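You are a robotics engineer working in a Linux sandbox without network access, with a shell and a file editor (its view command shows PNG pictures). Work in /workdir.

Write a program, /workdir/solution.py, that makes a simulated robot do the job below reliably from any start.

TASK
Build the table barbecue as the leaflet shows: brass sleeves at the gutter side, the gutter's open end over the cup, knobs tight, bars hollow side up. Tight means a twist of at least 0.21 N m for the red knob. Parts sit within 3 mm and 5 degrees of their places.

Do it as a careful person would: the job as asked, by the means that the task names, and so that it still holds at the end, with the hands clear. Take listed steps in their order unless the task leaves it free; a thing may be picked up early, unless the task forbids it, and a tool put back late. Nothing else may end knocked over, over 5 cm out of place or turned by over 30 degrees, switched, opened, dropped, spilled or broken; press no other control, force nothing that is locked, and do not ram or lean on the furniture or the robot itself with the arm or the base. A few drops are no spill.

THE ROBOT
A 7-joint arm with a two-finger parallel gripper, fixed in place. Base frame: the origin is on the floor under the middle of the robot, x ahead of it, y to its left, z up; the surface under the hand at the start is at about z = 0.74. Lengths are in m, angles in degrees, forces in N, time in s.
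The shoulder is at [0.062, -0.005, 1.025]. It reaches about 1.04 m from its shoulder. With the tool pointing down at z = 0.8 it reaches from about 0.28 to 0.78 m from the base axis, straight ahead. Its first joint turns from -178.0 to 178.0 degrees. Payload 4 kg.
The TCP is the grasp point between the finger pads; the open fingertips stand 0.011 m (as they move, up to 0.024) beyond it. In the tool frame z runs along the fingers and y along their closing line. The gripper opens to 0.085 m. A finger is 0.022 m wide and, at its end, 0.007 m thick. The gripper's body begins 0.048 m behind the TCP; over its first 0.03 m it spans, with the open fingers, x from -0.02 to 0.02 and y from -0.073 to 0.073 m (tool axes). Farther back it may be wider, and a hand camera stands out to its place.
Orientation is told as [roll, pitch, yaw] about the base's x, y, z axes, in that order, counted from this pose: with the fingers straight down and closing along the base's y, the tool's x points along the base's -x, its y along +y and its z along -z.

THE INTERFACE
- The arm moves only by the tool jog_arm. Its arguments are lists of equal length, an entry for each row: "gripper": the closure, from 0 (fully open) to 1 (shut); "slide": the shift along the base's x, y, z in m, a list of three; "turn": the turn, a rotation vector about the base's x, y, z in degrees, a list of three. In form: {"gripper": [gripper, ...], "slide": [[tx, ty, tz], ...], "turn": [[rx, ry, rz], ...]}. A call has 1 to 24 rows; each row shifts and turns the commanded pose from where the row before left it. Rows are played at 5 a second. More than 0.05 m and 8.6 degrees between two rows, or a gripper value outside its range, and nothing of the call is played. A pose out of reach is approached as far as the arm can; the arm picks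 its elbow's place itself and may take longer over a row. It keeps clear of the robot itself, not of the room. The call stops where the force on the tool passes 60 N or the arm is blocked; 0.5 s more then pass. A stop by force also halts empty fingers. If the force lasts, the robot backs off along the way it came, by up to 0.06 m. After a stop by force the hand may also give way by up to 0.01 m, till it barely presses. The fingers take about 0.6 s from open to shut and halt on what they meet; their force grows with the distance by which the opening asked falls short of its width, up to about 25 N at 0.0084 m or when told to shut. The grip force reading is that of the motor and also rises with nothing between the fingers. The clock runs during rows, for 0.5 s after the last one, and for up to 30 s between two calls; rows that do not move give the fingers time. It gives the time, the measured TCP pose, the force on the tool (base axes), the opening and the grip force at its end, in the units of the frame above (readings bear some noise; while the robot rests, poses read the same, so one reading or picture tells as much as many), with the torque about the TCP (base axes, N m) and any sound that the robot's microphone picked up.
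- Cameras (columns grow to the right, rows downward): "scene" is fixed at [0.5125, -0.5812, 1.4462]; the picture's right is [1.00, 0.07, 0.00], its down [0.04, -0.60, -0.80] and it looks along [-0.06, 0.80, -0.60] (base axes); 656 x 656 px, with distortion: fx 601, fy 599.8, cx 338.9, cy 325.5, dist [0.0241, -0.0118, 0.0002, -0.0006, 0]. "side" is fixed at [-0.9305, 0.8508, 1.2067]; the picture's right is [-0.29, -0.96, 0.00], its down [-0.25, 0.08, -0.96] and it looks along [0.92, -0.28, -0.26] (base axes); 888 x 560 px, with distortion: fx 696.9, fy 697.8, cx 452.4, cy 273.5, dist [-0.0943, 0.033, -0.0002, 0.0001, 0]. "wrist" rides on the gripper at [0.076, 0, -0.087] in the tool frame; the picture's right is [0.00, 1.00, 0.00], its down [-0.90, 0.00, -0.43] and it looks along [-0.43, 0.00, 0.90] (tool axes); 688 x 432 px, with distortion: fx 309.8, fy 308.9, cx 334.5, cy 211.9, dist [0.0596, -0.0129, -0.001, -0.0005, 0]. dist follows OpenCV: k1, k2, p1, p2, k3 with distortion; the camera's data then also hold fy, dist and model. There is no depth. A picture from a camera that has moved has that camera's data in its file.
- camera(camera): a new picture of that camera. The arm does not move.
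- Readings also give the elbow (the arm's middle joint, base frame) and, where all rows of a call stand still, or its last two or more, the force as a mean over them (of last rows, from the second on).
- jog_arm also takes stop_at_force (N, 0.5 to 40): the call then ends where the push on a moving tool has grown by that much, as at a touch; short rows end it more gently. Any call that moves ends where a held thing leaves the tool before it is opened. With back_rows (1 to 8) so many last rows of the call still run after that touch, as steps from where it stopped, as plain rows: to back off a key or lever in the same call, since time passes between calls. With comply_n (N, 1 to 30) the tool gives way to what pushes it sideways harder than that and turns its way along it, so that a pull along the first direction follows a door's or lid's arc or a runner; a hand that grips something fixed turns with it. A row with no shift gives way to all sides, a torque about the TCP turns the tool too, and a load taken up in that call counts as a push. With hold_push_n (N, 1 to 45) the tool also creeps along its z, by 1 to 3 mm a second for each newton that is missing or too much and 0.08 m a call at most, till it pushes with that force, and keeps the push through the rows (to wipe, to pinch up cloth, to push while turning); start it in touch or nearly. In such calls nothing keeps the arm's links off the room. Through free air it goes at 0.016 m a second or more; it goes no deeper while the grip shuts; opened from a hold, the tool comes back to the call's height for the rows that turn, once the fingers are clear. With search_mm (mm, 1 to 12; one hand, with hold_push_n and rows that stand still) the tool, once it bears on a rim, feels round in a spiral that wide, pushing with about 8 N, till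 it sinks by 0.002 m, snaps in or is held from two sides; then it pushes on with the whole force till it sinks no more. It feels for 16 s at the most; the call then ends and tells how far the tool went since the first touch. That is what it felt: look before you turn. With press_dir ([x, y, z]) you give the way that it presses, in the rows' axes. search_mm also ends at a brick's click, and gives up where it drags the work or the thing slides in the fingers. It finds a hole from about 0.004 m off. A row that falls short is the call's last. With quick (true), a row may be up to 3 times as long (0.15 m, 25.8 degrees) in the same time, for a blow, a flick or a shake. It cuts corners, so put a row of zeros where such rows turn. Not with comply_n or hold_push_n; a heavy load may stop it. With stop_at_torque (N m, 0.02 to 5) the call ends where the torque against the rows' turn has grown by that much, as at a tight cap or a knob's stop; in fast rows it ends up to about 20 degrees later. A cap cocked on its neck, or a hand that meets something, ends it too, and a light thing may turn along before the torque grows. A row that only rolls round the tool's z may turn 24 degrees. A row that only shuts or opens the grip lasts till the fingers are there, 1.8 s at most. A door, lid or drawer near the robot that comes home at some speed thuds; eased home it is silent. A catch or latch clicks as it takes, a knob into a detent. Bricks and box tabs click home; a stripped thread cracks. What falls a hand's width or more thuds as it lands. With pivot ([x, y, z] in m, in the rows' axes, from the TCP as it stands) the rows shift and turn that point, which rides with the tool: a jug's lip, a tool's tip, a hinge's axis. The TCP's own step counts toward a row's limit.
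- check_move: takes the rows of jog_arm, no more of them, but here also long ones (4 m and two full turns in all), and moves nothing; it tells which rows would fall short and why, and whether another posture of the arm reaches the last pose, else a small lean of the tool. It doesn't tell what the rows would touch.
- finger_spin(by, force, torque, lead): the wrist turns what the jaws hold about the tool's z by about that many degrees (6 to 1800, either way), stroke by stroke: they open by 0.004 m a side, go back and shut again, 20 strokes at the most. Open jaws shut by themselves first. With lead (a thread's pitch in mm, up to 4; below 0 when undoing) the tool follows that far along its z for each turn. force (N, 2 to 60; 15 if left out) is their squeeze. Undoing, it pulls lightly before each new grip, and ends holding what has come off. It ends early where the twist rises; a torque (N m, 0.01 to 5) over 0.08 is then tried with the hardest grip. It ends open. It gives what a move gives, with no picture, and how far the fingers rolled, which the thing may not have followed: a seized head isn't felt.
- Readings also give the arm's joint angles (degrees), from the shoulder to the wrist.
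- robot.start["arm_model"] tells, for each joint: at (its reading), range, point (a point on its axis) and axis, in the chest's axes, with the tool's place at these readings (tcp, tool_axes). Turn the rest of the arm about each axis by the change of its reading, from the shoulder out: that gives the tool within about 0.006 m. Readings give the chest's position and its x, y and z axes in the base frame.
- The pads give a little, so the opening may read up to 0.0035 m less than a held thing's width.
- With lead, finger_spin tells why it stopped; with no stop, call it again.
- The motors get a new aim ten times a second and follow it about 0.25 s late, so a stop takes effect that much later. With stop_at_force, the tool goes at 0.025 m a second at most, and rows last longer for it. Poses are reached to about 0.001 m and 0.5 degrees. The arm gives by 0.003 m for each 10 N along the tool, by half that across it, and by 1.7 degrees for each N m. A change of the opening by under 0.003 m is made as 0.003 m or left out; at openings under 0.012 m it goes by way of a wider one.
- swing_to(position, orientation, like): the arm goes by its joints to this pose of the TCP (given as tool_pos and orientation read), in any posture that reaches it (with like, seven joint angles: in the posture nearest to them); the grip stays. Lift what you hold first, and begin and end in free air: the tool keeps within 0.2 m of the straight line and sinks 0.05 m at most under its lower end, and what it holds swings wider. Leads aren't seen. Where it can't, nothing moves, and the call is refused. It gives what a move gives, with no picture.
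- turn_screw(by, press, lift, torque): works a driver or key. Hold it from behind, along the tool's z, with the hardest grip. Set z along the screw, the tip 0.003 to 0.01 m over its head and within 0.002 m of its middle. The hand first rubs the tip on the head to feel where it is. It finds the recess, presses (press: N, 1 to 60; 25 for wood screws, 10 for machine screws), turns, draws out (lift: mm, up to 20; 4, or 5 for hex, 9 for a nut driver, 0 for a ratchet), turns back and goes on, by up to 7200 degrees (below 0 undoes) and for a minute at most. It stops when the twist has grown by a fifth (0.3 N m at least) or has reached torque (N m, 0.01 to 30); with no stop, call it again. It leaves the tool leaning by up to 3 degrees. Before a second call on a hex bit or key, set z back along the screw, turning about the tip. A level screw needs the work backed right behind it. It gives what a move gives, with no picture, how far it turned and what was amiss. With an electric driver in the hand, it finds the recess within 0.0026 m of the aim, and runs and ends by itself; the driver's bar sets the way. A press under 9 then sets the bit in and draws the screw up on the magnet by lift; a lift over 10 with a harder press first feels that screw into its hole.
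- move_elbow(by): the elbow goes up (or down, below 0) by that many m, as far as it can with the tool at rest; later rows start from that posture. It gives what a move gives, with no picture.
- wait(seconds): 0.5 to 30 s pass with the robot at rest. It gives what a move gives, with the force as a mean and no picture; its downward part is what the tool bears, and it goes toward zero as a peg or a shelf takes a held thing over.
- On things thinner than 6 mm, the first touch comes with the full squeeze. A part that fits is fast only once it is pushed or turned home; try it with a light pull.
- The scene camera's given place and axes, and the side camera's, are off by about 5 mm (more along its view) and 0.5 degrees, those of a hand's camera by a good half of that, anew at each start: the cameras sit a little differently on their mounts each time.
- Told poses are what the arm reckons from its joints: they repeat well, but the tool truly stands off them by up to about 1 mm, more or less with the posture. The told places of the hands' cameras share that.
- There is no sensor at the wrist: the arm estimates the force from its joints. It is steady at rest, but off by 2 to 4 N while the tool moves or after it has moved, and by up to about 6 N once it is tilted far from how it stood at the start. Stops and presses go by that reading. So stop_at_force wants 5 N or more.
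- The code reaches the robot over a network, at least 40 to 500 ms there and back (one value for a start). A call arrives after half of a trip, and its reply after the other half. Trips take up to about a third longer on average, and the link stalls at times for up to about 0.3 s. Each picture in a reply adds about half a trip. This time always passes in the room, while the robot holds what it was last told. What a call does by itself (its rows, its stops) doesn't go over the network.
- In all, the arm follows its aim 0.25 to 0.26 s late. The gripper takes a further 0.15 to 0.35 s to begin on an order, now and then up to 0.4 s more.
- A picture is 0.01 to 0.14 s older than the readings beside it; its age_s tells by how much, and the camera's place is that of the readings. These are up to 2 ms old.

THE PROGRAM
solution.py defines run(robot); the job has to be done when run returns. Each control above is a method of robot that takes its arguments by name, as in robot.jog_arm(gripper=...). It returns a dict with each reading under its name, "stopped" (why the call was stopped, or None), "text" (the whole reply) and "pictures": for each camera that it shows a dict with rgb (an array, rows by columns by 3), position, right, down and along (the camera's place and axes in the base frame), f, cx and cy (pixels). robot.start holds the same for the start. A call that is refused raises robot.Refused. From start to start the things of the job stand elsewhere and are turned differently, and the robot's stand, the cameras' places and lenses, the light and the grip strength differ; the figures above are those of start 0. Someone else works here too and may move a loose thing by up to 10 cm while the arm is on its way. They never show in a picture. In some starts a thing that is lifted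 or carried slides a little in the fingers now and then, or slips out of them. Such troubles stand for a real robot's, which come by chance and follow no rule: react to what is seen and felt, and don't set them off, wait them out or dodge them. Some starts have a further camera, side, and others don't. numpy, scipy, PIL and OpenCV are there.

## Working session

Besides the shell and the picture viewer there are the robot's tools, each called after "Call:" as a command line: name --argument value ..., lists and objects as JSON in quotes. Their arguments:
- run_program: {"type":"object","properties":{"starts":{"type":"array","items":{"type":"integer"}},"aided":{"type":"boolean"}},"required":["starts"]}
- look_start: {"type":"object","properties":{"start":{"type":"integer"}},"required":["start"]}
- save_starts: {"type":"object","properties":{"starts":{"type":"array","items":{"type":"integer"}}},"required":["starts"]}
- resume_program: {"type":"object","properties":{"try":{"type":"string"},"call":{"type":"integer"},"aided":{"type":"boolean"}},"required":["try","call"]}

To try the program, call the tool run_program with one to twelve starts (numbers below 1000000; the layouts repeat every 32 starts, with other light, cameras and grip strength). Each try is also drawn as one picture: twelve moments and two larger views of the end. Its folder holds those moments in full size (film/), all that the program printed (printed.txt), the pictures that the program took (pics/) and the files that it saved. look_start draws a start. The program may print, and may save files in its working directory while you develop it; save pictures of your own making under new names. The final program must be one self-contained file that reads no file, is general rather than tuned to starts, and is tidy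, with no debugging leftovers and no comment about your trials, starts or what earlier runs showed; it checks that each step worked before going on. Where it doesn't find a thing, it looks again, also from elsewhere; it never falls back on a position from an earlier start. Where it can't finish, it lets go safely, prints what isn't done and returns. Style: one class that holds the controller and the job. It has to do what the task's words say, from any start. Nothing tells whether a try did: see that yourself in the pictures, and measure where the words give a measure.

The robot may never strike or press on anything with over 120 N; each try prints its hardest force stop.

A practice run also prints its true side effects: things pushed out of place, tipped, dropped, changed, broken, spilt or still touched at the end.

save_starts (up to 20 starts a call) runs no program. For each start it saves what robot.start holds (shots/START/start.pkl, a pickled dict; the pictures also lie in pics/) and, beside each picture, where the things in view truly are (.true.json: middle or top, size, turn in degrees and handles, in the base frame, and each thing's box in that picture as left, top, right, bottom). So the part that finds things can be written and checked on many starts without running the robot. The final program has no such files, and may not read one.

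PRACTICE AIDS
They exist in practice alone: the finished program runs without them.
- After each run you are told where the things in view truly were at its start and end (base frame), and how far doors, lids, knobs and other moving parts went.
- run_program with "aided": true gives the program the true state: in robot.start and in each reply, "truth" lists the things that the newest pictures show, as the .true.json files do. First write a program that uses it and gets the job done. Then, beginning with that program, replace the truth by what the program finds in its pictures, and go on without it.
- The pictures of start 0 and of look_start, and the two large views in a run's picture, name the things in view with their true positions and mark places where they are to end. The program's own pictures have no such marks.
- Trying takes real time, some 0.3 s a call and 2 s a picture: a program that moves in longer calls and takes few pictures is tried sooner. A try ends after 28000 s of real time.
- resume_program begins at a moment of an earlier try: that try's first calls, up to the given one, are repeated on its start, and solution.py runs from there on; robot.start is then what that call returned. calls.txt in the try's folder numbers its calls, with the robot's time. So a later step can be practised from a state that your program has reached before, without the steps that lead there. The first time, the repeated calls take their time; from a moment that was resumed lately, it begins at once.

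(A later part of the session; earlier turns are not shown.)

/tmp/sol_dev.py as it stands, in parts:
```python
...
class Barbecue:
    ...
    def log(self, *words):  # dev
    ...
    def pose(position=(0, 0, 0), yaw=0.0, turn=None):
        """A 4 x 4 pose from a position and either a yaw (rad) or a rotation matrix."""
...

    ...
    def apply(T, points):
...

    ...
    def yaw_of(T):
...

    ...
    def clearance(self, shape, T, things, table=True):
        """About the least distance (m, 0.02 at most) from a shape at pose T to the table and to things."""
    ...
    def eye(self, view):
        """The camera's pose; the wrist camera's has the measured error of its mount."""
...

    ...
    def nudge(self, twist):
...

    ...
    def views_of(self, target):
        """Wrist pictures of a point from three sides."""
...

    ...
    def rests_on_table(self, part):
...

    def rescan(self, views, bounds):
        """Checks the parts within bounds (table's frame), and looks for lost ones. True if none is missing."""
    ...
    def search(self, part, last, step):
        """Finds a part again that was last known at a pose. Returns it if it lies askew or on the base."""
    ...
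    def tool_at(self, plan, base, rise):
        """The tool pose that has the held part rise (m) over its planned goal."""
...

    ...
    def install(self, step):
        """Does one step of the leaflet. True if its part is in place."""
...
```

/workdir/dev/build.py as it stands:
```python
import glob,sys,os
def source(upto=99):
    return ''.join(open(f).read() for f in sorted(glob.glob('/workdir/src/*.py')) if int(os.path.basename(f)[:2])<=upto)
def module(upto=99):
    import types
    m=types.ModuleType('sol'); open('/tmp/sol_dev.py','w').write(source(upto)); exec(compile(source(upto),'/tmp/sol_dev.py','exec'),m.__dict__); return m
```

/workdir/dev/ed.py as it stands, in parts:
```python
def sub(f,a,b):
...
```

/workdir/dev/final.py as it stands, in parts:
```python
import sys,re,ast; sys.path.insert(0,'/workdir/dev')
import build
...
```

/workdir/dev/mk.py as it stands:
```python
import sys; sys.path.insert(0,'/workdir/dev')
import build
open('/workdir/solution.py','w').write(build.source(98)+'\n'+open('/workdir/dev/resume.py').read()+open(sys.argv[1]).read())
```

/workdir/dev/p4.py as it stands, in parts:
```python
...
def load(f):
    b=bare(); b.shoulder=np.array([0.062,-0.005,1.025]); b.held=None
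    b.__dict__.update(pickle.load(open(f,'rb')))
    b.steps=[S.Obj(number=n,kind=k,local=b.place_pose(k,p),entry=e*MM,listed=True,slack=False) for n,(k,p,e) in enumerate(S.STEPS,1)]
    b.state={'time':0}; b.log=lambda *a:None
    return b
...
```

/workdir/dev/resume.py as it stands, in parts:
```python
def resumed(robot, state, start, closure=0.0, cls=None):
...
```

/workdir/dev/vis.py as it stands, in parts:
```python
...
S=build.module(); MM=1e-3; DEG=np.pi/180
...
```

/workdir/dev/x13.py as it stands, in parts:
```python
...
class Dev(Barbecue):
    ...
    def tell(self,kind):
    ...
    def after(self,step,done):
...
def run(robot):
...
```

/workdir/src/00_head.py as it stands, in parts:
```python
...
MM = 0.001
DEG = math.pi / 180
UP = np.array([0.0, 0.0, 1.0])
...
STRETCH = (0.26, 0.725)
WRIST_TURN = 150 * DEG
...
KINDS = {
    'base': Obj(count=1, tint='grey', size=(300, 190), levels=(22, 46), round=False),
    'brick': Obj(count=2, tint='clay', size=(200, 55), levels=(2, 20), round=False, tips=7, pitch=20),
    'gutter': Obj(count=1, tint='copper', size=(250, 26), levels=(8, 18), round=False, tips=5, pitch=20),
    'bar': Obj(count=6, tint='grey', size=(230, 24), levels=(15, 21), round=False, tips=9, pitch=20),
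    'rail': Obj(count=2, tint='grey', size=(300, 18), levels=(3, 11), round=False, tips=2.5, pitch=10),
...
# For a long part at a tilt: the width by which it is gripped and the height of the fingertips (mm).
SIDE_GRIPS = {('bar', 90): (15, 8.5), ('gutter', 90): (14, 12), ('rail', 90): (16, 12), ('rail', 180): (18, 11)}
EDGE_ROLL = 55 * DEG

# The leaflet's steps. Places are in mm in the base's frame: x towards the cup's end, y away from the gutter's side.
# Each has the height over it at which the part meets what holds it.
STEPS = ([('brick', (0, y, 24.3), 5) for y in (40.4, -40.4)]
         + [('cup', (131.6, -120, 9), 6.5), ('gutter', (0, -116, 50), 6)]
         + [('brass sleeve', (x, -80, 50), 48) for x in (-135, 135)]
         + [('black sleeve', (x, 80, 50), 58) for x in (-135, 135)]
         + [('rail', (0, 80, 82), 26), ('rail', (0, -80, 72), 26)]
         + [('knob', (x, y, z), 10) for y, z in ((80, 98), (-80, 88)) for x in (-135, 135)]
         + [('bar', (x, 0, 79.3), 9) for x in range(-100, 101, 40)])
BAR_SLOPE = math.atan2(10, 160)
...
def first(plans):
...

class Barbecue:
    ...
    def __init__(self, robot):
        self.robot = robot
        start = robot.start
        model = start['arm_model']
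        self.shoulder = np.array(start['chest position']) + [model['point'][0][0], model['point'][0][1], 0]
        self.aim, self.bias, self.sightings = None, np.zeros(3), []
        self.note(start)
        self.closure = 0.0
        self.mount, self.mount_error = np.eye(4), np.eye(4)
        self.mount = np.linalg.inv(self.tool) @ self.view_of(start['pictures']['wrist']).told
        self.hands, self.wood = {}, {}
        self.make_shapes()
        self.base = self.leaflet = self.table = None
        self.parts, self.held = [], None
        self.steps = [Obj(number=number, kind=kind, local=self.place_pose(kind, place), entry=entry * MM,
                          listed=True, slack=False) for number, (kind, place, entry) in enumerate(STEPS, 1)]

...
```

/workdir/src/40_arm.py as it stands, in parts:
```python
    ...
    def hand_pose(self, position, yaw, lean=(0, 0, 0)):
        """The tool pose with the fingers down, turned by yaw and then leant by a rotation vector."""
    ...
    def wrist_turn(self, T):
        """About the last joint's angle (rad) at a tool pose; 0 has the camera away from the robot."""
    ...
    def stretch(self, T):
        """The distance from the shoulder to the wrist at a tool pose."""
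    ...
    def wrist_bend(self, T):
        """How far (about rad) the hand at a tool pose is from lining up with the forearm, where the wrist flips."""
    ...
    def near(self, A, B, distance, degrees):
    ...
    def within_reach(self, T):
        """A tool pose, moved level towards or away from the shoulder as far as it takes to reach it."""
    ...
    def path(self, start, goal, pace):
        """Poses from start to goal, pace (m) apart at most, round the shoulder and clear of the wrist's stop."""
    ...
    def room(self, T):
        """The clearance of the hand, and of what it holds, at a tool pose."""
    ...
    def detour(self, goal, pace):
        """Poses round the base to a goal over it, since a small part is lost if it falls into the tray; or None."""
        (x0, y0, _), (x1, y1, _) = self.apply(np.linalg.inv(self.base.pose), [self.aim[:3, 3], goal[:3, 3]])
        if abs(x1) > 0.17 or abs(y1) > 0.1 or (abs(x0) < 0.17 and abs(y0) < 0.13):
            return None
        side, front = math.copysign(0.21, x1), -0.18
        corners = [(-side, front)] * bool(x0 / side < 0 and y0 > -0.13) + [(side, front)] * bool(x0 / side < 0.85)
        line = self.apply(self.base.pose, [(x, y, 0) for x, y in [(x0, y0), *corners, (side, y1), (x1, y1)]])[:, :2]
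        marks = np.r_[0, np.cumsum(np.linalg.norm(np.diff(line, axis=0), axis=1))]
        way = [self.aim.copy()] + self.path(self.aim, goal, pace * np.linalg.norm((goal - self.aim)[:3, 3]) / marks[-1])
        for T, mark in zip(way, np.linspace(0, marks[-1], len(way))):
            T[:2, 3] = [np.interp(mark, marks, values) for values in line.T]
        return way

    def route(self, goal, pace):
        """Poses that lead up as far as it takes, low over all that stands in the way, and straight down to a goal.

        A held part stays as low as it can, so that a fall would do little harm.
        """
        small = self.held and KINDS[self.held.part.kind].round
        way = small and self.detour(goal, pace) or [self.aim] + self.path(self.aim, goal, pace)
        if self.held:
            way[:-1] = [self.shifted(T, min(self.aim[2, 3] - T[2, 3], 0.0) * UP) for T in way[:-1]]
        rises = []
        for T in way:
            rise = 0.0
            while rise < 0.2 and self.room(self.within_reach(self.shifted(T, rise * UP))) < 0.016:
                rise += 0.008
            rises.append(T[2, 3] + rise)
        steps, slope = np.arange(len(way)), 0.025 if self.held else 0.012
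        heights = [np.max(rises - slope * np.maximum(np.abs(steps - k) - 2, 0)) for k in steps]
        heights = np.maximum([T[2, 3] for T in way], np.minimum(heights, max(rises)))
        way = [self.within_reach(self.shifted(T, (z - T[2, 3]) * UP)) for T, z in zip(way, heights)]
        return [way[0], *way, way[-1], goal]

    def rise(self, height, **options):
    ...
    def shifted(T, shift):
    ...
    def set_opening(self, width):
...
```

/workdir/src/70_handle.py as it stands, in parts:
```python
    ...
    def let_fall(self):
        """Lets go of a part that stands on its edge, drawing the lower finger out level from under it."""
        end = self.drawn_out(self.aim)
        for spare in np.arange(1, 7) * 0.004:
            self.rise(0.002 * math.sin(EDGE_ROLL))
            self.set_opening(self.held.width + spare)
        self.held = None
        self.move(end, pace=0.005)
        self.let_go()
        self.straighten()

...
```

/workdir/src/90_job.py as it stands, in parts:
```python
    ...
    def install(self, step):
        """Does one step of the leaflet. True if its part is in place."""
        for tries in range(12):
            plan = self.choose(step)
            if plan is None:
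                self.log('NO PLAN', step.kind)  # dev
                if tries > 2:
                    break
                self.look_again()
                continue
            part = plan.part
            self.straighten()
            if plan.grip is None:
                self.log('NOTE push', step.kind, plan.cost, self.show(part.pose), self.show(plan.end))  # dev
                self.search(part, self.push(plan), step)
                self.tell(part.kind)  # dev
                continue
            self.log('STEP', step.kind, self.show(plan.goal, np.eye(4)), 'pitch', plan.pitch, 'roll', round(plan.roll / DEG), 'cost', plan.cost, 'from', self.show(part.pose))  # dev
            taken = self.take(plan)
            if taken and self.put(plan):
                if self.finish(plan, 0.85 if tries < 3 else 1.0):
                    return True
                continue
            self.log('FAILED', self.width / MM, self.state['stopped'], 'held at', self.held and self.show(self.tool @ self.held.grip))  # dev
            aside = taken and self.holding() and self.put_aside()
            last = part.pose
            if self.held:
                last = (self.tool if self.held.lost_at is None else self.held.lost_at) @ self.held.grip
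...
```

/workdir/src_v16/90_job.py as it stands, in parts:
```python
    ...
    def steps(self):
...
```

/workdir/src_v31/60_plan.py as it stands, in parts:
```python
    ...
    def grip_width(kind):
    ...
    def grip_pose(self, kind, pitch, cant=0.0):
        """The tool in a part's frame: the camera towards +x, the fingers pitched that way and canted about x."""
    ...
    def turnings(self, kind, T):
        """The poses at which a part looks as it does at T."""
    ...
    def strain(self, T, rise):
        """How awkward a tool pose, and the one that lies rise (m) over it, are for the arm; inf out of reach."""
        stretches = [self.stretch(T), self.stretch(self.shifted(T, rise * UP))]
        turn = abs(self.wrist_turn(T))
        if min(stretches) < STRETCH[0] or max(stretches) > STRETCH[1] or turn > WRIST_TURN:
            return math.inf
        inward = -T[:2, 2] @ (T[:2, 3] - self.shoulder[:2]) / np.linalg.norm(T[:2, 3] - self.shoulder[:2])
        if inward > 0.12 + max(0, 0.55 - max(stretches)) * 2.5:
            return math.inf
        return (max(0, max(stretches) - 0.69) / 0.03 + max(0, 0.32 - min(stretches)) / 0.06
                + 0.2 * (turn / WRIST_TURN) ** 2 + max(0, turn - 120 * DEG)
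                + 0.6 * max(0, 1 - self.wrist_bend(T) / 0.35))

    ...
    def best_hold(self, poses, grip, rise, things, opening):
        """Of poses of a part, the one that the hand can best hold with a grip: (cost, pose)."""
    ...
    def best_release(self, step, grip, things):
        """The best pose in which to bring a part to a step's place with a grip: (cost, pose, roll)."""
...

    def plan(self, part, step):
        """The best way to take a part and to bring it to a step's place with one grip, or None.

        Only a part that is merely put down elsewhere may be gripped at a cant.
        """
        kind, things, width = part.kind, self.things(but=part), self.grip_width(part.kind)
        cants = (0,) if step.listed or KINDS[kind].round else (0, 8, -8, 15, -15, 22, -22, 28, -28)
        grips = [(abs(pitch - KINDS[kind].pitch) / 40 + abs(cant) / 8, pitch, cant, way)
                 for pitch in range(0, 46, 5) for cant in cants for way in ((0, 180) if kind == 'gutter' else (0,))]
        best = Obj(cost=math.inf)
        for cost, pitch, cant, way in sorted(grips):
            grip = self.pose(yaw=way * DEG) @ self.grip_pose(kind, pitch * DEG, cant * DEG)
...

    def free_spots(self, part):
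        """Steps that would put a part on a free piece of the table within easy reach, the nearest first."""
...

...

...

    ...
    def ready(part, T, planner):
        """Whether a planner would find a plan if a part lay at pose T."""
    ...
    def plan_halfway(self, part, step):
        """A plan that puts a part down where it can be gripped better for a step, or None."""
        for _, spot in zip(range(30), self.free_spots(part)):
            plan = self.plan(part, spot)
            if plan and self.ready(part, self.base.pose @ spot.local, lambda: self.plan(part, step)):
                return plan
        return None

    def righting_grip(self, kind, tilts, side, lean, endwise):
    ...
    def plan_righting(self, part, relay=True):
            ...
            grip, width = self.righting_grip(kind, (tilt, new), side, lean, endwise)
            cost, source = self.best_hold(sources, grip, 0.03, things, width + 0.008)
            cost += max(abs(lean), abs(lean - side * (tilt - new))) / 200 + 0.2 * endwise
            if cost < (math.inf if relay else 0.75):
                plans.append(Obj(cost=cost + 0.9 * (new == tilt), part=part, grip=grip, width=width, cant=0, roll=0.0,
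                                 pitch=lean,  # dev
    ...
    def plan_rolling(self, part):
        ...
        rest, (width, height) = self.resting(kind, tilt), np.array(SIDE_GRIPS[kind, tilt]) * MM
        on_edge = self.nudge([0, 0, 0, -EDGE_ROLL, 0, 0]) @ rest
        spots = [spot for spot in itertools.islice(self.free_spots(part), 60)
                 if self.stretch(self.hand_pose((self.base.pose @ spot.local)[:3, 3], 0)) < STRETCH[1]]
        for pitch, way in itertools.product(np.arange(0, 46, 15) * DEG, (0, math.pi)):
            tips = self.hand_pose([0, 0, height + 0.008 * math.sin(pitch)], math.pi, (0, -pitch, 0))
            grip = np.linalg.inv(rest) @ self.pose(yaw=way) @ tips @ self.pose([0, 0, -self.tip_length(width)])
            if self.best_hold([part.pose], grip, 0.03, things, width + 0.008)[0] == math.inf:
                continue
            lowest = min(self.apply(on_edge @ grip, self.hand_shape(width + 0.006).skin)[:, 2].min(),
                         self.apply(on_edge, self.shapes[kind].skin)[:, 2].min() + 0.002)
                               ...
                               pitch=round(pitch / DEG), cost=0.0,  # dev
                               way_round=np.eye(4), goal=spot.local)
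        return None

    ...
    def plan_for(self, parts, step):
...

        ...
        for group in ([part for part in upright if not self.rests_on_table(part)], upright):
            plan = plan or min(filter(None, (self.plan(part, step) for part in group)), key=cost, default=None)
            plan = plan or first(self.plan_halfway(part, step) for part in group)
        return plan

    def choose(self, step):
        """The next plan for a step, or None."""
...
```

```bash
cd /workdir; cat /tmp/a.txt /tmp/b.txt; cat > /tmp/e2.py <<'E'
import sys; sys.path.insert(0,'/workdir/dev')
from ed import sub
s=open('/workdir/src/60_plan.py').read()
a=s.index('    def plan(self'); b=s.index('    def free_spots(')
new='''    def takes(self, part, any_grip=False):
        """The ways to take an upright part, the best first.

        With any_grip, which does for putting it down elsewhere, a long part may be gripped at a cant, off its middle
        or by its top.
        """
        kind, things, width, takes = part.kind, self.things(but=part), self.grip_width(part.kind), []
        if self.rests_on_table(part) and self.clearance(self.shapes[kind], self.shifted(part.pose, 0.027 * UP), things) < 0:
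            return []
        styles = [(0, 0, 0)]
        if any_grip and not KINDS[kind].round:
            styles = [(cant, 0, 0) for cant in (8, -8, 15, -15, 22, -22, 28, -28)]
            styles += itertools.product((0,), SHIFTS[:3 if kind == 'brick' else 5], (0, 6))
        for (cant, shift, higher), way in itertools.product(styles, (0, math.pi) if kind == 'gutter' else (0,)):
            for pitch in range(0, 21 if higher else 46, 5):
                grip = self.pose(np.array([shift, 0, higher]) * MM, way) @ self.grip_pose(kind, pitch * DEG, cant * DEG)
                cost, source = self.best_hold(self.turnings(kind, part.pose), grip, 0.03, things, width + 0.008)
                if cost < math.inf:
                    cost += abs(pitch - KINDS[kind].pitch) / 40 + abs(cant) / 8 + abs(shift) / 50 + higher / 5
                    takes.append(Obj(cost=cost + (self.wrist_bend(source @ grip) < 0.15), part=part, grip=grip,
                                     pitch=(pitch, cant, shift, higher),  # dev
                                     width=width, cant=cant, way_round=np.linalg.inv(part.pose) @ source))
        return sorted(takes, key=lambda take: take.cost)

    def plan(self, takes, step):
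        """The best way to bring a part to a step's place with one of some takes, or None."""
        best = Obj(cost=math.inf)
        for take in takes:
            if take.cost < best.cost:
                placing, goal, roll = self.best_release(step, take.grip, self.things(but=take.part))
                if take.cost + placing < best.cost:
                    best = Obj(**vars(take), step=step, roll=roll, goal=np.linalg.inv(self.base.pose) @ goal)
                    best.cost += placing
        return best if best.cost < math.inf else None

'''
open('/workdir/src/60_plan.py','w').write(s[:a]+new+s[b:])
sub('60_plan.py','''        for _, spot in zip(range(30), self.free_spots(part)):
            plan = self.plan(part, spot)
            if plan and self.ready(part, self.base.pose @ spot.local, lambda: self.plan(part, step)):
                return plan
        return None
''','''        takes = self.takes(part, any_grip=True)[:20]
        for spot in itertools.islice(self.free_spots(part), 30 * bool(takes)):
            plan = self.plan(takes, spot)
            if plan and self.ready(part, self.base.pose @ spot.local, lambda: self.plan(self.takes(part), step)):
                return plan
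        return None
''')
sub('60_plan.py','''            plan = plan or min(filter(None, (self.plan(part, step) for part in group)), key=cost, default=None)
''','''            plans = (self.plan(self.takes(part), step) for part in group)
            plan = plan or min(filter(None, plans), key=cost, default=None)
''')
sub('60_plan.py','''        """How awkward a tool pose, and the one that lies rise (m) over it, are for the arm; inf out of reach."""
        stretches = [self.stretch(T), self.stretch(self.shifted(T, rise * UP))]
        turn = abs(self.wrist_turn(T))
        if min(stretches) < STRETCH[0] or max(stretches) > STRETCH[1] or turn > WRIST_TURN:
''','''        """How awkward a tool pose, and the one that lies rise (m) over it, are for the arm.

        It is inf out of reach, and where a grip has failed twice.
        """
        stretches = [self.stretch(T), self.stretch(self.shifted(T, rise * UP))]
        turn, failures = abs(self.wrist_turn(T)), sum(self.near(T, failed, 0.015, 12) for failed in self.failed_grips)
        if min(stretches) < STRETCH[0] or max(stretches) > STRETCH[1] or turn > WRIST_TURN or failures > 1:
''')
sub('60_plan.py','''                + 0.6 * max(0, 1 - self.wrist_bend(T) / 0.35))''','''                + 0.6 * max(0, 1 - self.wrist_bend(T) / 0.35) + 0.7 * failures)''')
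sub('60_plan.py','''        for pitch, way in itertools.product(np.arange(0, 46, 15) * DEG, (0, math.pi)):
            tips = self.hand_pose([0, 0, height + 0.008 * math.sin(pitch)], math.pi, (0, -pitch, 0))
''','''        for shift, pitch, way in itertools.product(SHIFTS, np.arange(0, 46, 15) * DEG, (0, math.pi)):
            tips = self.hand_pose([shift * MM, 0, height + 0.008 * math.sin(pitch)], math.pi, (0, -pitch, 0))
''')
sub('00_head.py',"EDGE_ROLL = 55 * DEG\n","""EDGE_ROLL = 55 * DEG

# Where (mm from its middle) a long part can be gripped.
SHIFTS = (0, 40, -40, 80, -80)

# Where a long part passes on its way in from the end of the base: x, y (mm, in the base's frame) and its turn (degrees).
BETWEEN_POSTS = ((330, -100, -25), (135, -10, -8), (0, 0, 0))
GATES = {'brick': BETWEEN_POSTS, 'rail': BETWEEN_POSTS, 'bar': ((240, 0, 0),), 'gutter': ()}
""")
sub('00_head.py',"self.parts, self.held = [], None","self.parts, self.held, self.failed_grips = [], None, []")
sub('00_head.py',"for x in range(-100, 101, 40)])","for x in range(100, -101, -40)])")
sub('90_job.py','''        for tries in range(12):
''','''        self.failed_grips = []
        for tries in range(12):
''')
sub('90_job.py','''            taken = self.take(plan)
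''','''            gripping = part.pose @ plan.way_round @ plan.grip
            taken = self.take(plan)
            if not taken:
                self.failed_grips.append(gripping)
''')
sub('70_handle.py','''            self.rise(0.002 * math.sin(EDGE_ROLL))
            self.set_opening(self.held.width + spare)
''','''            self.set_opening(self.held.width + spare)
            self.rise(0.002 * math.sin(EDGE_ROLL))
''')
sub('40_arm.py','''        """Poses round the base to a goal over it, since a small part is lost if it falls into the tray; or None."""
        (x0, y0, _), (x1, y1, _) = self.apply(np.linalg.inv(self.base.pose), [self.aim[:3, 3], goal[:3, 3]])
        if abs(x1) > 0.17 or abs(y1) > 0.1 or (abs(x0) < 0.17 and abs(y0) < 0.13):
            return None
''','''        """Poses that bring the held part from the table to a goal over the base, or None.

        A small part goes round the tray, where it would be lost; a long one comes in from the end, lined up.
        """
        kind, back = self.held.part.kind, np.linalg.inv(self.base.pose)
        (x0, y0), (x1, y1) = ((back @ T @ self.held.grip)[:2, 3] for T in (self.aim, goal))
        if abs(x1) > 0.17 or abs(y1) > 0.1 or (abs(x0) < 0.17 and abs(y0) < 0.13):
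            return None
        if kind in GATES:
            side, way, centred = math.copysign(1, x0), [self.aim], self.pose([-x1, -y1, 0]) @ back @ goal
            for x, y, turn in GATES[kind]:
                gate = self.base.pose @ self.pose([side * x * MM, y * MM, 0], side * turn * DEG) @ centred
                way += self.path(way[-1], gate, pace)
            return way + self.path(way[-1], goal, pace)
''')
sub('40_arm.py','''        small = self.held and KINDS[self.held.part.kind].round
        way = small and self.detour(goal, pace) or''','''        way = self.held and self.detour(goal, pace) or''')
E
python /tmp/e2.py; cat dev/resume.py; cat dev/x13.py
```

```text
0 brick tilt 0 6s [30, 30, 28] err 2 tilt 1
2 rail tilt 179 78s [451, 449, 449] err 1 tilt 179
4 brick tilt 18 11s [734, 695, -76] err 1 tilt 18
6 rail tilt 0 19s [1365, 1356, 1189] err 1 tilt 0
8 bar tilt 18 21s [802, 745, 239] err 1 tilt 17
10 rail tilt 41 52s [1855, 273, -135] err 1 tilt 41
1 brick tilt 0 11s [635, 634, 634] err 1 tilt 1
3 rail tilt 180 11s [-369, -374, -374] None
5 brick tilt 6 10s [663, 662, 661] err 1 tilt 5
7 bar tilt 5 99s [511, 446, 210] err 3 tilt 6
9 gutter tilt 0 16s [662, 476, 370] err 6 tilt 13
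11 brick tilt 0 13s [721, 721, 721] err 1 tilt 1
15 gutter tilt 0 60s [391, 363, 351] err 4 tilt 3
17 brick tilt 0 7s [-381, -384, -384] None
def resumed(robot, state, start, closure=0.0, cls=None):
    import pickle
    class P:
        def __getattr__(s, k): return getattr(robot, k)
    p = P(); p.start = pickle.load(open('/workdir/shots/%d/start.pkl' % (start % 32), 'rb'))
    b = (cls or Barbecue)(p)
    b.__dict__.update(pickle.load(open(state, 'rb')))
    b.closure = closure
    for q in b.parts:
        if q.place: q.place = b.steps[q.place.number - 1]
    b.aim = None
    b.note(robot.wait(seconds=0.5))
    return b
def dump(b, name):
    import pickle
    pickle.dump(dict(base=b.base,leaflet=b.leaflet,table=b.table,parts=b.parts,mount_error=b.mount_error,wood=b.wood,mount=b.mount,held=b.held,bias=b.bias,sightings=b.sightings),open(name,'wb'))
import warnings; warnings.simplefilter("ignore")

class Dev(Barbecue):
    NAMES={'firebrick':'brick','fat cup':'cup','fat gutter':'gutter','notched rail':'rail','short brass sleeve':'brass sleeve','long black sleeve':'black sleeve','grill bar':'bar'}
    def truths(self):
        d={}
        for cam in ('scene','wrist'):
            for t in self.robot.camera(camera=cam).get('truth') or []:
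                d[t['name'],tuple(t['centre'])]=t
        return list(d.values())
    def tell(self,kind):
        if 'truth' not in self.robot.start: return
        B=np.linalg.inv(self.base.pose)
        self.log('NOTE truth',[(self.apply(B,t['centre'])/MM).round().astype(int).tolist()+[t['tilt']] for t in self.truths() if self.NAMES.get(t['name'],'knob')==kind and not any(p.kind==kind and np.linalg.norm(p.pose[:2,3]-t['centre'][:2])<0.003 and not t['tilt']>6 for p in self.parts)])
    def after(self,step,done):
        k=step.number-1
        self.log('DONE',k,done,np.round(self.state['joint angles'])); dump(self,'state%d.pkl'%k)
    def grade(self):
        if 'truth' not in self.robot.start or self.base is None: return
        import json
        T=self.truths(); json.dump(dict(truth=T,base=self.base.pose.tolist()),open('end.json','w'))


def run(robot):
    b=resumed(robot,'/workdir/runs/023_start11/state6.pkl',11,cls=Dev)
    try: b.after(b.steps[7],b.install(b.steps[7]))
    except Exception:
        import traceback; b.log('NOTE CRASH',traceback.format_exc()); print(traceback.format_exc()[-600:])
```

```bash
cd /workdir; cat > /tmp/e3.py <<'E'
import sys; sys.path.insert(0,'/workdir/dev')
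from ed import sub
sub('40_arm.py','''        (x0, y0), (x1, y1) = ((back @ T @ self.held.grip)[:2, 3] for T in (self.aim, goal))
''','''        (x0, y0), (x1, y1) = ((back @ T)[:2, 3] for T in (self.aim, goal))
''')
sub('00_head.py',", 'gutter': ()}","}")
sub('60_plan.py','''        if self.rests_on_table(part) and self.clearance(self.shapes[kind], self.shifted(part.pose, 0.027 * UP), things) < 0:
            return []
''','''        lifted = self.shifted(part.pose, 0.027 * UP)
        if self.rests_on_table(part) and self.clearance(self.shapes[kind], lifted, things) < -0.002:
            return []
''')
E
python /tmp/e3.py; sed -i 's/b.held=None$/b.held=None; b.failed_grips=[]/' dev/p4.py
cat > dev/p5.py <<'E'
from p4 import *
import os
for st in sys.argv[1:]:
  for k in (1,8,9,14,19):
    b=load('/workdir/runs/031_start%s/state%d.pkl'%(st,k-1)); step=b.steps[k]
    if k==19: step=b.steps[14]
    t=time.time(); q=b.choose(step); t=time.time()-t
    if not q.step.listed: print(st,k,'halfway',q.pitch,'%.1fs'%t); continue
    b.width=q.width; b.tool=b.aim=b.shifted(q.part.pose@q.way_round@q.grip,0.02*S.UP); b.state={'joint angles':[0]*6+[b.wrist_turn(b.tool)/DEG]}
    b.held=S.Obj(part=q.part,grip=np.linalg.inv(q.grip),width=q.width)
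    over=b.within_reach(b.tool_at(q,b.base.pose,step.entry+0.02))
    way=b.route(over,0.018); B=np.linalg.inv(b.base.pose)
    L=[B@T@b.held.grip for T in way]
    print(st,k,step.kind,q.pitch,'%.1fs'%t,len(way),'wrist %.0f..%.0f'%(min(b.wrist_turn(T) for T in way)/DEG,max(b.wrist_turn(T) for T in way)/DEG),'room %.0f'%(1000*min(b.room(T) for T in way[2:])),' '.join('(%.0f %.0f %.0f|%.0f)'%(*T[:3,3]*1000,b.yaw_of(T)/DEG) for T in L[-2::-3][::-1] if T[0,3]**2<.3**2))
E
cd dev; sleep 120; cat /tmp/a.txt /tmp/b.txt; python p5.py 97 98 99
```

```text
0 brick tilt 0 6s [30, 30, 28] err 2 tilt 1
2 rail tilt 179 78s [451, 449, 449] err 1 tilt 179
4 brick tilt 18 11s [734, 695, -76] err 1 tilt 18
6 rail tilt 0 19s [1365, 1356, 1189] err 1 tilt 0
8 bar tilt 18 21s [802, 745, 239] err 1 tilt 17
10 rail tilt 41 52s [1855, 273, -135] err 1 tilt 41
12 rail tilt 176 85s [365, 365, 365] err 0 tilt 175
14 rail tilt 180 11s [-190, -294, -297] None
16 rail tilt 0 18s [1124, 1124, 1123] err 1 tilt 6
18 brick tilt 8 12s [809, 809, 809] err 1 tilt 8
20 bar tilt 0 21s [1379, -41, -76] err 1 tilt 0
1 brick tilt 0 11s [635, 634, 634] err 1 tilt 1
3 rail tilt 180 11s [-369, -374, -374] None
5 brick tilt 6 10s [663, 662, 661] err 1 tilt 5
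7 bar tilt 5 99s [511, 446, 210] err 3 tilt 6
9 gutter tilt 0 16s [662, 476, 370] err 6 tilt 13
11 brick tilt 0 13s [721, 721, 721] err 1 tilt 1
15 gutter tilt 0 60s [391, 363, 351] err 4 tilt 3
17 brick tilt 0 7s [-381, -384, -384] None
19 rail tilt 0 18s [1338, 1338, 1337] err 1 tilt 1
21 bar tilt 4 20s [1442, 201, 74] err 1 tilt 4
23 rail tilt 1 19s [891, 867, 863] err 0 tilt 1
25 bar tilt 0 20s [1075, 757, -357] err 2 tilt 1
97 1 brick (20, 0, 0, 0) 0.3s 42 wrist -90..40 room 16 (286 -79 68|-21) (237 -56 68|-16) (188 -34 84|-12) (140 -11 84|-8) (89 -7 68|-5) (39 -3 68|-2) (3 -13 68|-0) (-0 -40 68|0)
97 8 rail (10, 0, 0, 0) 0.3s 44 wrist -90..43 room 16 (252 -63 68|-18) (203 -41 68|-14) (154 -18 68|-9) (104 -8 68|-6) (54 -4 68|-3) (3 -0 75|-0) (1 48 128|0) (-0 80 128|0)
97 9 rail (10, 0, 0, 0) 0.2s 41 wrist -90..19 room 16 (252 -63 68|-18) (203 -41 68|-14) (154 -18 68|-9) (104 -8 68|-6) (54 -4 68|-3) (3 -0 68|-0) (1 -48 118|0) (-0 -80 118|0)
97 14 bar (15, 0, 0, 0) 0.5s 33 wrist -26..10 room 9 (-218 -122 44|91) (-225 -79 52|90) (-233 -36 52|90) (-240 7 90|90) (-188 19 140|90) (-136 26 140|90) (-83 29 140|90) (-32 27 116|90) (19 20 116|90) (68 10 132|90) (100 -0 132|90)
97 19 bar (20, 0, 0, 0) 0.2s 42 wrist -57..10 room 9 (-285 -14 28|89) (-240 9 90|90) (-188 21 140|90) (-135 28 140|90) (-83 30 140|90) (-32 28 124|90) (19 21 124|90) (68 10 132|90) (100 -0 132|90)
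98 1 brick (15, 0, 0, 0) 0.2s 36 wrist 21..92 room 16 (224 -175 20|91) (258 -149 20|112) (292 -123 36|134) (278 -76 68|159) (229 -54 68|163) (180 -32 76|168) (131 -10 76|172) (81 -6 76|175) (30 -2 68|178) (-2 -13 68|-180) (0 -40 68|-180)
98 8 rail (10, 0, 0, 0) 0.4s 39 wrist 30..92 room 16 (296 -81 68|158) (247 -59 68|162) (198 -36 68|166) (149 -14 68|171) (98 -4 68|174) (48 -1 68|177) (-3 3 75|180) (-1 48 129|180) (-0 78 129|180)
98 9 rail (15, 0, 0, 0) 0.1s 41 wrist 52..92 room 19 (293 -83 68|158) (244 -61 68|162) (195 -39 68|166) (147 -17 68|171) (96 -7 68|174) (46 -3 68|177) (-5 -0 68|-180) (-2 -48 118|-180) (0 -80 118|-180)
98 14 bar (20, 0, 0, 0) 0.3s 33 wrist -28..4 room 9 (-267 -146 28|94) (-259 -100 52|93) (-251 -53 52|92) (-243 -7 57|90) (-204 8 132|90) (-151 6 140|90) (-97 5 140|90) (-43 4 116|90) (11 2 116|90) (64 1 132|90) (100 -0 132|90)
98 19 bar (35, 0, 0, 0) 0.1s 43 wrist -68..4 room 9 (-298 -19 29|86) (-254 5 58|89) (-204 12 133|90) (-151 10 141|90) (-97 8 141|90) (-43 6 125|90) (11 4 125|90) (64 1 132|90) (100 -0 132|90)
99 1 brick (20, 0, 0, 0) 0.2s 42 wrist -86..32 room 16 (286 -79 68|-21) (237 -56 68|-16) (188 -34 84|-12) (139 -14 84|-8) (89 -7 68|-5) (39 -3 68|-2) (3 -13 68|-0) (-0 -40 68|-0)
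99 8 rail (10, 0, 0, 0) 0.3s 46 wrist -88..37 room 16 (254 -57 77|-18) (205 -34 85|-14) (156 -11 85|-9) (105 -1 77|-6) (54 3 77|-3) (3 7 77|-0) (1 51 130|-0) (-0 80 130|-0)
99 9 halfway (45, 0, -40, 0) 0.3s
99 14 bar (15, 0, 0, 0) 0.3s 35 wrist -18..12 room 9 (-223 -176 44|90) (-226 -145 44|90) (-230 -100 44|90) (-234 -54 44|90) (-239 -8 57|90) (-204 6 132|90) (-151 5 140|90) (-97 4 140|90) (-43 3 116|90) (11 2 116|90) (64 1 132|90) (100 -0 132|90)
99 19 bar (20, 0, 0, 0) 0.1s 42 wrist -53..12 room 9 (-295 -30 28|87) (-254 -1 57|89) (-204 8 132|90) (-151 6 140|90) (-97 5 140|90) (-43 4 124|90) (11 2 124|90) (64 1 132|90) (100 -0 132|90)
```

```bash
cd /workdir; cat > /tmp/e3.py <<'E'
import sys; sys.path.insert(0,'/workdir/dev')
from ed import sub
sub('00_head.py',"'bar': ((240, 0, 0),)","'bar': ((240, 0, 0), (135, 0, 0))")
sub('60_plan.py',"abs(shift) / 50","abs(shift) / 35")
E
python /tmp/e3.py; grep -n "ask 4" -B3 -A12 runs/032_start13/log.txt | cut -c1-160; awk '$2>515 && $2<545' runs/032_start13/calls.txt | head -5; grep -n " 53[0-9]\.[0-9]" runs/032_start13/calls.txt | cut -c1-120 | head -20; cat /tmp/a.txt | tail -3
```

```text
259- 506.9   held 0.943 98 [-0.1 0.7 -4.9 | 0.01 -6.18 -0.11] px 8.562 0.000
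260- 510.9   over [0.3 4.8 -4.2 | 0.10 0.01 0.12] [-1.1, -1.2, -2.1]
261- 512.0   set -1.506 [0.3 -1.2 0.7 | -0.30 0.53 1.21] [0.2, -3.5, 2.6] None
262: 539.1 NOTE ask 4 [313.6 -143.4 0.0 | 0.00 0.00 60.00]
263- 539.1 NOTE askew ['0.59/1559', '0.59/1559', '0.59/1559', '0.50/1559', '0.59/1559'] [324.8 -144.7 0.7 | 0.15 0.00 54.38]
264- 539.1     fallen rail ['0.59 0.00', '0.59 0.00', '0.44 0.00', '0.89 0.00']
265- 539.1 rescan {}
266- 539.1 STEP rail [313.6 -143.4 19.9 | 125.00 0.00 60.00] pitch 0 roll 0 cost 0.000 from [325.1 -144.4 16.0 | -180.00 -0.00 54.38]
267- 555.8   recheck 0.994 178 [-0.0 0.3 -0.0 | 0.00 0.00 0.09] 5.579
268- 557.4   recheck 0.988 132 [-0.1 0.4 -0.0 | 0.00 0.00 -0.01] 0.000
269- 560.5   down -0.224 [0.2 0.2 0.2 | -0.00 -0.10 -0.04] [-0.8, -1.4, 1.1]
270- 561.8   shut 18.000 39.100 [0.0, 0.0, 1.0]
271- 562.8   lifted None 18.000 [-0.1, -1.6, -1.6] [0.05, 0.03, 0.21]
272- 565.8   held 0.920 110 [0.2 0.8 0.5 | 0.02 0.34 0.04] px 2.376 0.000
273- 569.4   held 0.947 110 [-0.1 0.8 0.3 | -0.01 0.26 0.04] px 2.056 0.000
274- 572.8   over [-0.0 4.3 -3.3 | -0.10 -0.38 -0.10] [2.3, -1.7, -4.1]
343 515.7 s jog_arm
344 516.5 s jog_arm
345 517.8 s jog_arm
346 518.5 s jog_arm
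347 519.8 s jog_arm
355:355 532.1 s jog_arm
356:356 532.2 s camera
357:357 535.6 s jog_arm
358:358 535.7 s camera
359:359 539.1 s jog_arm
360:360 539.2 s camera
361:361 539.3 s camera
362:362 539.4 s camera
18 brick tilt 8 12s [809, 809, 809] err 1 tilt 8
20 bar tilt 0 21s [1379, -41, -76] err 1 tilt 0
22 gutter tilt 16 79s [334, 328, 326] err 2 tilt 14
```

```bash
cd /workdir; python - <<'E'
s=open('dev/x13.py').read()
s=s[:s.index('def run(robot)')]+'''def run(robot):
    b=resumed(robot,'/workdir/runs/032_start13/ask4_state.pkl',13,cls=Dev)
    try:
        b.rescan(b.views_of(b.apply(b.base.pose,[0.325,-0.144,0])),b.table.bounds*0+[[0.2,-0.27],[0.45,-0.02]])
        n=[0]; lf=b.let_fall
        def let_fall():
            n[0]+=1
            if n[0]>4: raise RuntimeError('enough')
            lf()
        b.let_fall=let_fall
        b.after(b.steps[8],b.install(b.steps[8]))
    except Exception:
        import traceback; b.log('NOTE CRASH',traceback.format_exc()); print(traceback.format_exc()[-600:])
'''
open('dev/x16.py','w').write(s)
E
python dev/mk.py dev/x16.py; ls shots | head -40 | tr '\n' ' '
```

```text
0 1 10 11 12 13 14 15 16 17 18 19 2 20 21 22 23 24 25 26 27 28 29 3 30 31 4 5 6 7 8 9 
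```

Call:
resume_program --try "032_start13" --call 360 --aided true

```text
start 13: the program ran to its end; ended at 585 s after 32 calls; force stops 0; side effects: none; picture: runs/033_start13/film.png
truly, at the start (base frame, m): firebrick middle [0.612, 0.131, 0.751], turned 44.0 degrees; firebrick middle [0.667, 0.057, 0.751], turned 50.0 degrees; fat cup middle [0.878, 0.391, 0.757], turned 39.0 degrees; fat gutter middle [0.405, 0.329, 0.75], turned -48.0 degrees; notched rail middle [0.776, 0.076, 0.748], turned 44.0 degrees; short brass sleeve middle [0.274, 0.363, 0.751], turned 138.0 degrees; short brass sleeve middle [0.379, 0.259, 0.751], turned 91.0 degrees; notched rail middle [0.842, 0.0, 0.748], turned 35.0 degrees; long black sleeve middle [0.534, 0.142, 0.756], turned -82.0 degrees; long black sleeve middle [0.483, 0.093, 0.756], turned -165.0 degrees; grill bar middle [0.299, 0.462, 0.751], turned -44.0 degrees; grill bar middle [0.305, 0.536, 0.751], turned -49.0 degrees; grill bar middle [0.238, 0.548, 0.751], turned -47.0 degrees; grill bar middle [0.193, 0.568, 0.751], turned -46.0 degrees; grill bar middle [0.159, 0.648, 0.751], turned -39.0 degrees; grill bar middle [0.112, 0.753, 0.751], turned -49.0 degrees
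truly, at the end (base frame, m): firebrick middle [0.595, 0.454, 0.775], turned -45.0 degrees; firebrick middle [0.536, 0.395, 0.775], turned -45.0 degrees; fat cup middle [0.575, 0.246, 0.766], turned 55.0 degrees; fat gutter middle [0.484, 0.343, 0.8], turned -45.0 degrees; notched rail middle [0.659, 0.362, 0.797], turned -28.0 degrees; short brass sleeve middle [0.413, 0.464, 0.801], turned -150.0 degrees; short brass sleeve middle [0.605, 0.272, 0.801], turned 144.0 degrees; notched rail middle [0.621, 0.48, 0.83], turned -45.0 degrees; long black sleeve middle [0.527, 0.576, 0.806], turned -98.0 degrees; long black sleeve middle [0.717, 0.385, 0.806], turned 165.0 degrees; grill bar middle [0.299, 0.462, 0.751], turned -44.0 degrees; grill bar middle [0.305, 0.536, 0.751], turned -49.0 degrees; grill bar middle [0.238, 0.548, 0.751], turned -47.0 degrees; grill bar middle [0.193, 0.568, 0.751], turned -46.0 degrees; grill bar middle [0.159, 0.648, 0.751], turned -39.0 degrees; grill bar middle [0.112, 0.753, 0.751], turned -49.0 degrees
```

```bash
cd /workdir; cut -c1-170 runs/033_start13/log.txt; sed -n 225,262p runs/032_start13/log.txt | cut -c1-170
```

```text
 547.0 rescan {'rail': 1}
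 547.0 STEP rail [0.0 80.0 82.9 | 6.00 0.00 -0.00] pitch (25, 0, 0, 0) roll 6 cost 3.551 from [495.0 -103.5 -0.0 | 0.00 0.00 80.15]
 552.4   recheck 0.905 373 [-0.5 -1.0 0.0 | 0.00 0.00 0.01] 73.877
 554.2   recheck 0.820 262 [0.2 -0.2 -0.0 | 0.00 0.00 -0.01] 0.000
 560.5   down 0.271 [0.3 0.5 -0.2 | -0.19 0.10 0.19] [1.1, -0.3, -0.3]
 561.7   shut 18.000 38.500 [-0.1, 0.4, -1.8]
 562.6   lifted None 18.000 [0.1, -0.6, -3.4] [0.09, -0.01, 0.09]
 574.0   held 0.853 223 [-0.0 -0.8 0.2 | 0.16 0.28 0.10] px 1.798 49.307
 574.0   base 0.697 682 [-0.3 0.0 -0.7 | 0.00 0.02 0.10]
 575.5   held 0.861 223 [-0.0 -0.8 0.2 | 0.12 0.30 0.09] px 1.831 47.933
 575.5   base 0.645 667 [-0.4 0.2 -0.3 | 0.01 0.01 0.13]
 579.1   over [0.6 2.4 30.3 | -0.20 -0.05 -0.08] [1.9, 0.1, -3.2]
 581.1   set 0.711 [0.3 1.6 9.9 | 0.08 0.04 -0.07] [4.3, 1.0, -0.9] None
 585.2   base 0.673 896 [-0.3 0.5 -0.2 | -0.00 0.00 0.02]
 585.2   placed 0.659 458 [-0.2 -1.4 -0.1 | 1.22 0.34 0.13] 34.823
 585.2 DONE 8 True [ 59.  67.  54.  21. -24.  93. -86.]
 400.7   held 0.818 83 [0.0 -0.8 0.3 | 0.13 -0.06 0.00] px 2.071 
 400.7   base 0.802 499 [-0.3 -0.1 -0.1 | -0.00 0.01 0.08]
 404.4   held 0.798 83 [-0.0 -0.8 0.2 | 0.18 -0.05 -0.00] px 2.070 
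 404.4   base 0.779 465 [-0.5 0.3 -0.3 | -0.00 0.01 0.10]
 407.9   over [-0.6 0.2 61.7 | 0.09 0.10 -0.13] [-0.3, 0.0, -0.3]
 412.9   set 0.006 [0.6 -0.0 0.0 | 0.09 -0.00 -0.03] [-1.0, -3.2, 4.6] None
 416.7   base 0.806 758 [0.4 0.4 -0.4 | 0.00 0.00 0.05]
 416.7   placed 0.742 59 [-0.6 0.2 -0.1 | -0.06 -0.03 -0.00] 
 416.7 DONE 7 True [ 36.  55.  17.  46. -16.  61.   7.]
 416.7 STEP rail [0.0 80.0 82.9 | 6.00 0.00 -0.00] pitch 10 roll 6 cost 3.104 from [394.6 -96.7 -0.0 | -0.00 0.00 88.97]
 421.4   recheck 0.901 369 [-0.3 -0.5 0.0 | 0.00 0.00 -0.05] 70.702
 423.1   recheck 0.802 248 [0.2 -0.5 0.0 | 0.00 -0.00 -0.01] 0.000
 428.4   down 0.101 [0.1 0.2 -0.1 | -0.13 0.20 0.16] [-1.3, -0.6, -0.2]
 429.6   shut 18.000 39.000 [-1.3, -1.0, -1.2]
 430.6   lifted None 18.000 [1.1, -0.7, -3.0] [0.06, 0.29, 0.07]
 430.6 NOTE drop within 0.086
 437.6 NOTE travel the held thing left the tool (test) [ 45.  63.  32.  33. -23.  79. -58.]
 437.6 FAILED 24.500 the held thing left the tool (test) held at [80.5 65.7 131.9 | 5.22 0.06 16.26]
 441.2 NOTE truth [[112, 19, 56, 179]]
 451.0 NOTE follow 0.613 [-0.1 -0.0 0.0 | 0.00 0.00 0.08]
 451.0 NOTE ask 3 [112.6 57.9 132.5 | 4.39 -0.07 23.02]
 451.0 NOTE askew ['0.30/1286', '0.30/1377', '0.25/1254', '0.38/961', '0.18/1402'] [62.6 2.3 32.8 | -0.45 -8.57 18.51]
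 451.0 NOTE askew ['0.36/1018', '0.36/1034', '0.32/961', '0.35/1024', '0.29/1035'] [134.4 36.9 53.3 | -83.50 4.67 19.76]
 451.0 NOTE askew ['0.34/965', '0.36/927', '0.34/973', '0.38/846', '0.36/618'] [96.5 40.4 55.8 | 96.53 -8.82 18.27]
 451.0 NOTE askew ['0.45/816', '0.45/786', '0.45/816', '0.45/768', '0.67/780'] [106.0 16.7 58.1 | -179.53 -7.11 18.72]
 451.0 NOTE found askew [106.0 16.7 58.1 | -179.53 -7.11 18.72]
 451.0 rescan {}
 451.0 STEP rail [313.6 -143.4 19.9 | 125.00 0.00 60.00] pitch 0 roll 0 cost 0.000 from [106.0 16.7 58.1 | -179.53 -7.11 18.72]
 486.9   recheck 0.768 151 [0.0 -0.1 -0.0 | 0.00 -0.00 -0.11] 0.000
 489.0   recheck 0.685 139 [0.0 0.3 -0.0 | -0.00 -0.00 0.16] 0.000
 495.1   down 0.458 [0.1 -0.2 -0.5 | 0.02 -0.00 0.03] [0.3, -0.3, -0.8]
 496.3   shut 18.000 39.000 [0.8, 0.4, -0.7]
 498.5   lifted None 18.000 [-1.1, -1.3, -3.0] [-0.03, -0.09, 0.12]
 503.1   held 0.896 98 [-0.1 0.7 -4.7 | 0.00 -6.10 -0.13] px 8.304 0.000
 506.9   held 0.943 98 [-0.1 0.7 -4.9 | 0.01 -6.18 -0.11] px 8.562 0.000
 510.9   over [0.3 4.8 -4.2 | 0.10 0.01 0.12] [-1.1, -1.2, -2.1]
 512.0   set -1.506 [0.3 -1.2 0.7 | -0.30 0.53 1.21] [0.2, -3.5, 2.6] None
 539.1 NOTE ask 4 [313.6 -143.4 0.0 | 0.00 0.00 60.00]
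```

```bash
cd /workdir; grep -n " 44[01]\.[0-9]" runs/032_start13/calls.txt | head; python - <<'E'
s=open('dev/x13.py').read()
s=s[:s.index('def run(robot)')]+'''def run(robot):
    import pickle
    b=resumed(robot,'/workdir/runs/032_start13/ask3_state.pkl',13,cls=Dev)
    try:
        a=pickle.load(open('/workdir/runs/032_start13/ask3.pkl','rb'))
        b.tell('rail')
        b.search(Obj(kind='rail',pose=a['last'],place=None),a['last'],b.steps[8])
        n=[0]; lf=b.let_fall
        def let_fall():
            n[0]+=1
            if n[0]>4: raise RuntimeError('enough')
            lf()
        b.let_fall=let_fall
        b.after(b.steps[8],b.install(b.steps[8]))
    except Exception:
        import traceback; b.log('NOTE CRASH',traceback.format_exc()); print(traceback.format_exc()[-600:])
'''
open('dev/x16.py','w').write(s)
E
python dev/mk.py dev/x16.py
```

```text
306:306 441.2 s jog_arm
307:307 441.3 s camera
308:308 441.4 s camera
```

Call:
resume_program --try "032_start13" --call 306 --aided true

```text
start 13: the program ran to its end; ended at 521 s after 35 calls; force stops 0; side effects: none; picture: runs/034_start13/film.png
truly, at the start (base frame, m): firebrick middle [0.612, 0.131, 0.751], turned 44.0 degrees; firebrick middle [0.667, 0.057, 0.751], turned 50.0 degrees; fat cup middle [0.878, 0.391, 0.757], turned 39.0 degrees; fat gutter middle [0.405, 0.329, 0.75], turned -48.0 degrees; notched rail middle [0.776, 0.076, 0.748], turned 44.0 degrees; short brass sleeve middle [0.274, 0.363, 0.751], turned 138.0 degrees; short brass sleeve middle [0.379, 0.259, 0.751], turned 91.0 degrees; notched rail middle [0.842, 0.0, 0.748], turned 35.0 degrees; long black sleeve middle [0.534, 0.142, 0.756], turned -82.0 degrees; long black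 sleeve middle [0.483, 0.093, 0.756], turned -165.0 degrees; grill bar middle [0.299, 0.462, 0.751], turned -44.0 degrees; grill bar middle [0.305, 0.536, 0.751], turned -49.0 degrees; grill bar middle [0.238, 0.548, 0.751], turned -47.0 degrees; grill bar middle [0.193, 0.568, 0.751], turned -46.0 degrees; grill bar middle [0.159, 0.648, 0.751], turned -39.0 degrees; grill bar middle [0.112, 0.753, 0.751], turned -49.0 degrees
truly, at the end (base frame, m): firebrick middle [0.595, 0.454, 0.775], turned -45.0 degrees; firebrick middle [0.536, 0.395, 0.775], turned -45.0 degrees; fat cup middle [0.575, 0.246, 0.766], turned 55.0 degrees; fat gutter middle [0.484, 0.343, 0.8], turned -45.0 degrees; notched rail middle [0.664, 0.371, 0.797], turned -28.0 degrees; short brass sleeve middle [0.413, 0.464, 0.801], turned -150.0 degrees; short brass sleeve middle [0.605, 0.272, 0.801], turned 144.0 degrees; notched rail middle [0.623, 0.481, 0.83], turned -45.0 degrees; long black sleeve middle [0.527, 0.577, 0.806], turned -98.0 degrees; long black sleeve middle [0.718, 0.386, 0.806], turned 165.0 degrees; grill bar middle [0.299, 0.462, 0.751], turned -44.0 degrees; grill bar middle [0.305, 0.536, 0.751], turned -49.0 degrees; grill bar middle [0.238, 0.548, 0.751], turned -47.0 degrees; grill bar middle [0.193, 0.568, 0.751], turned -46.0 degrees; grill bar middle [0.159, 0.648, 0.751], turned -39.0 degrees; grill bar middle [0.112, 0.753, 0.751], turned -49.0 degrees
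```

```bash
cd /workdir; grep -v "  askew" runs/034_start13/log.txt | cut -c1-170
```

```text
 450.8 NOTE follow 0.667 [0.1 0.1 0.0 | -0.00 0.00 0.09]
 450.8 NOTE found askew [104.5 40.0 57.9 | -93.90 0.86 -162.90]
 450.8 rescan {}
 450.8 STEP rail [0.0 80.0 82.9 | 6.00 0.00 -0.00] pitch (25, 0, 0, 0) roll 6 cost 3.551 from [495.0 -103.5 -0.0 | 0.00 0.00 80.15]
 486.2   recheck 0.884 372 [-0.4 -1.3 0.0 | 0.00 0.00 0.01] 65.435
 488.0   recheck 0.812 258 [0.1 0.0 0.0 | -0.00 0.00 0.01] 0.000
 493.3   down -1.266 [-0.8 -0.5 1.0 | 0.08 0.10 -0.16] [0.0, -2.1, -0.4]
 494.5   shut 18.000 38.200 [0.9, 0.6, -0.4]
 495.6   lifted None 18.000 [1.5, -1.8, -3.4] [0.19, 0.12, 0.19]
 507.0   held 0.844 223 [-0.1 -0.8 0.1 | 0.16 0.27 -0.13] px 2.116 48.408
 507.0   base 0.791 591 [0.0 0.1 -0.9 | 0.01 0.02 0.07]
 511.0   held 0.879 223 [-0.1 -0.8 0.1 | 0.11 0.30 -0.16] px 2.122 52.027
 511.0   base 0.756 567 [-0.3 0.2 -0.5 | 0.01 0.01 0.12]
 514.5   over [0.6 3.2 30.5 | 0.17 0.24 -0.03] [1.1, -1.1, -2.6]
 516.5   set 0.304 [0.1 1.9 9.4 | 0.36 0.24 0.05] [2.1, 1.7, -1.7] None
 520.4   base 0.786 826 [-0.4 0.7 0.0 | -0.00 0.00 0.03]
 520.4   placed 0.666 458 [-0.1 0.3 0.0 | 1.35 0.31 0.09] 33.705
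 520.4 DONE 8 True [ 60.  66.  55.  22. -25.  92. -86.]
```

```bash
cd /workdir; cat > /tmp/e3.py <<'E'
import sys; sys.path.insert(0,'/workdir/dev')
from ed import sub
sub('60_plan.py','''            if self.best_hold([part.pose], grip, 0.03, things, width + 0.008)[0] == math.inf:
                continue
''','''            cost, source = self.best_hold(sources, grip, 0.03, things, width + 0.008)
            if cost == math.inf:
                continue
''')
sub('60_plan.py','''        on_edge = self.nudge([0, 0, 0, -EDGE_ROLL, 0, 0]) @ rest
''','''        on_edge, sources = self.nudge([0, 0, 0, -EDGE_ROLL, 0, 0]) @ rest, [part.pose, part.pose @ self.pose(yaw=math.pi)]
''')
sub('60_plan.py','''way_round=np.eye(4), goal=spot.local)''','''way_round=np.linalg.inv(part.pose) @ source, goal=spot.local)''')
sub('00_head.py','''SIDE_GRIPS = {('bar', 90): (15, 8.5), ('gutter', 90): (14, 12), ('rail', 90): (16, 12), ('rail', 180): (18, 11)}''',
'''SIDE_GRIPS = {('bar', 90): (15, 8.5), ('gutter', 90): (14, 12), ('rail', 90): (16, 12),
              ('bar', 180): (24, 2), ('gutter', 180): (26, 7), ('rail', 180): (18, 11)}''')
E
python /tmp/e3.py; python dev/mk.py dev/x16.py
```

```text
(no output)
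```

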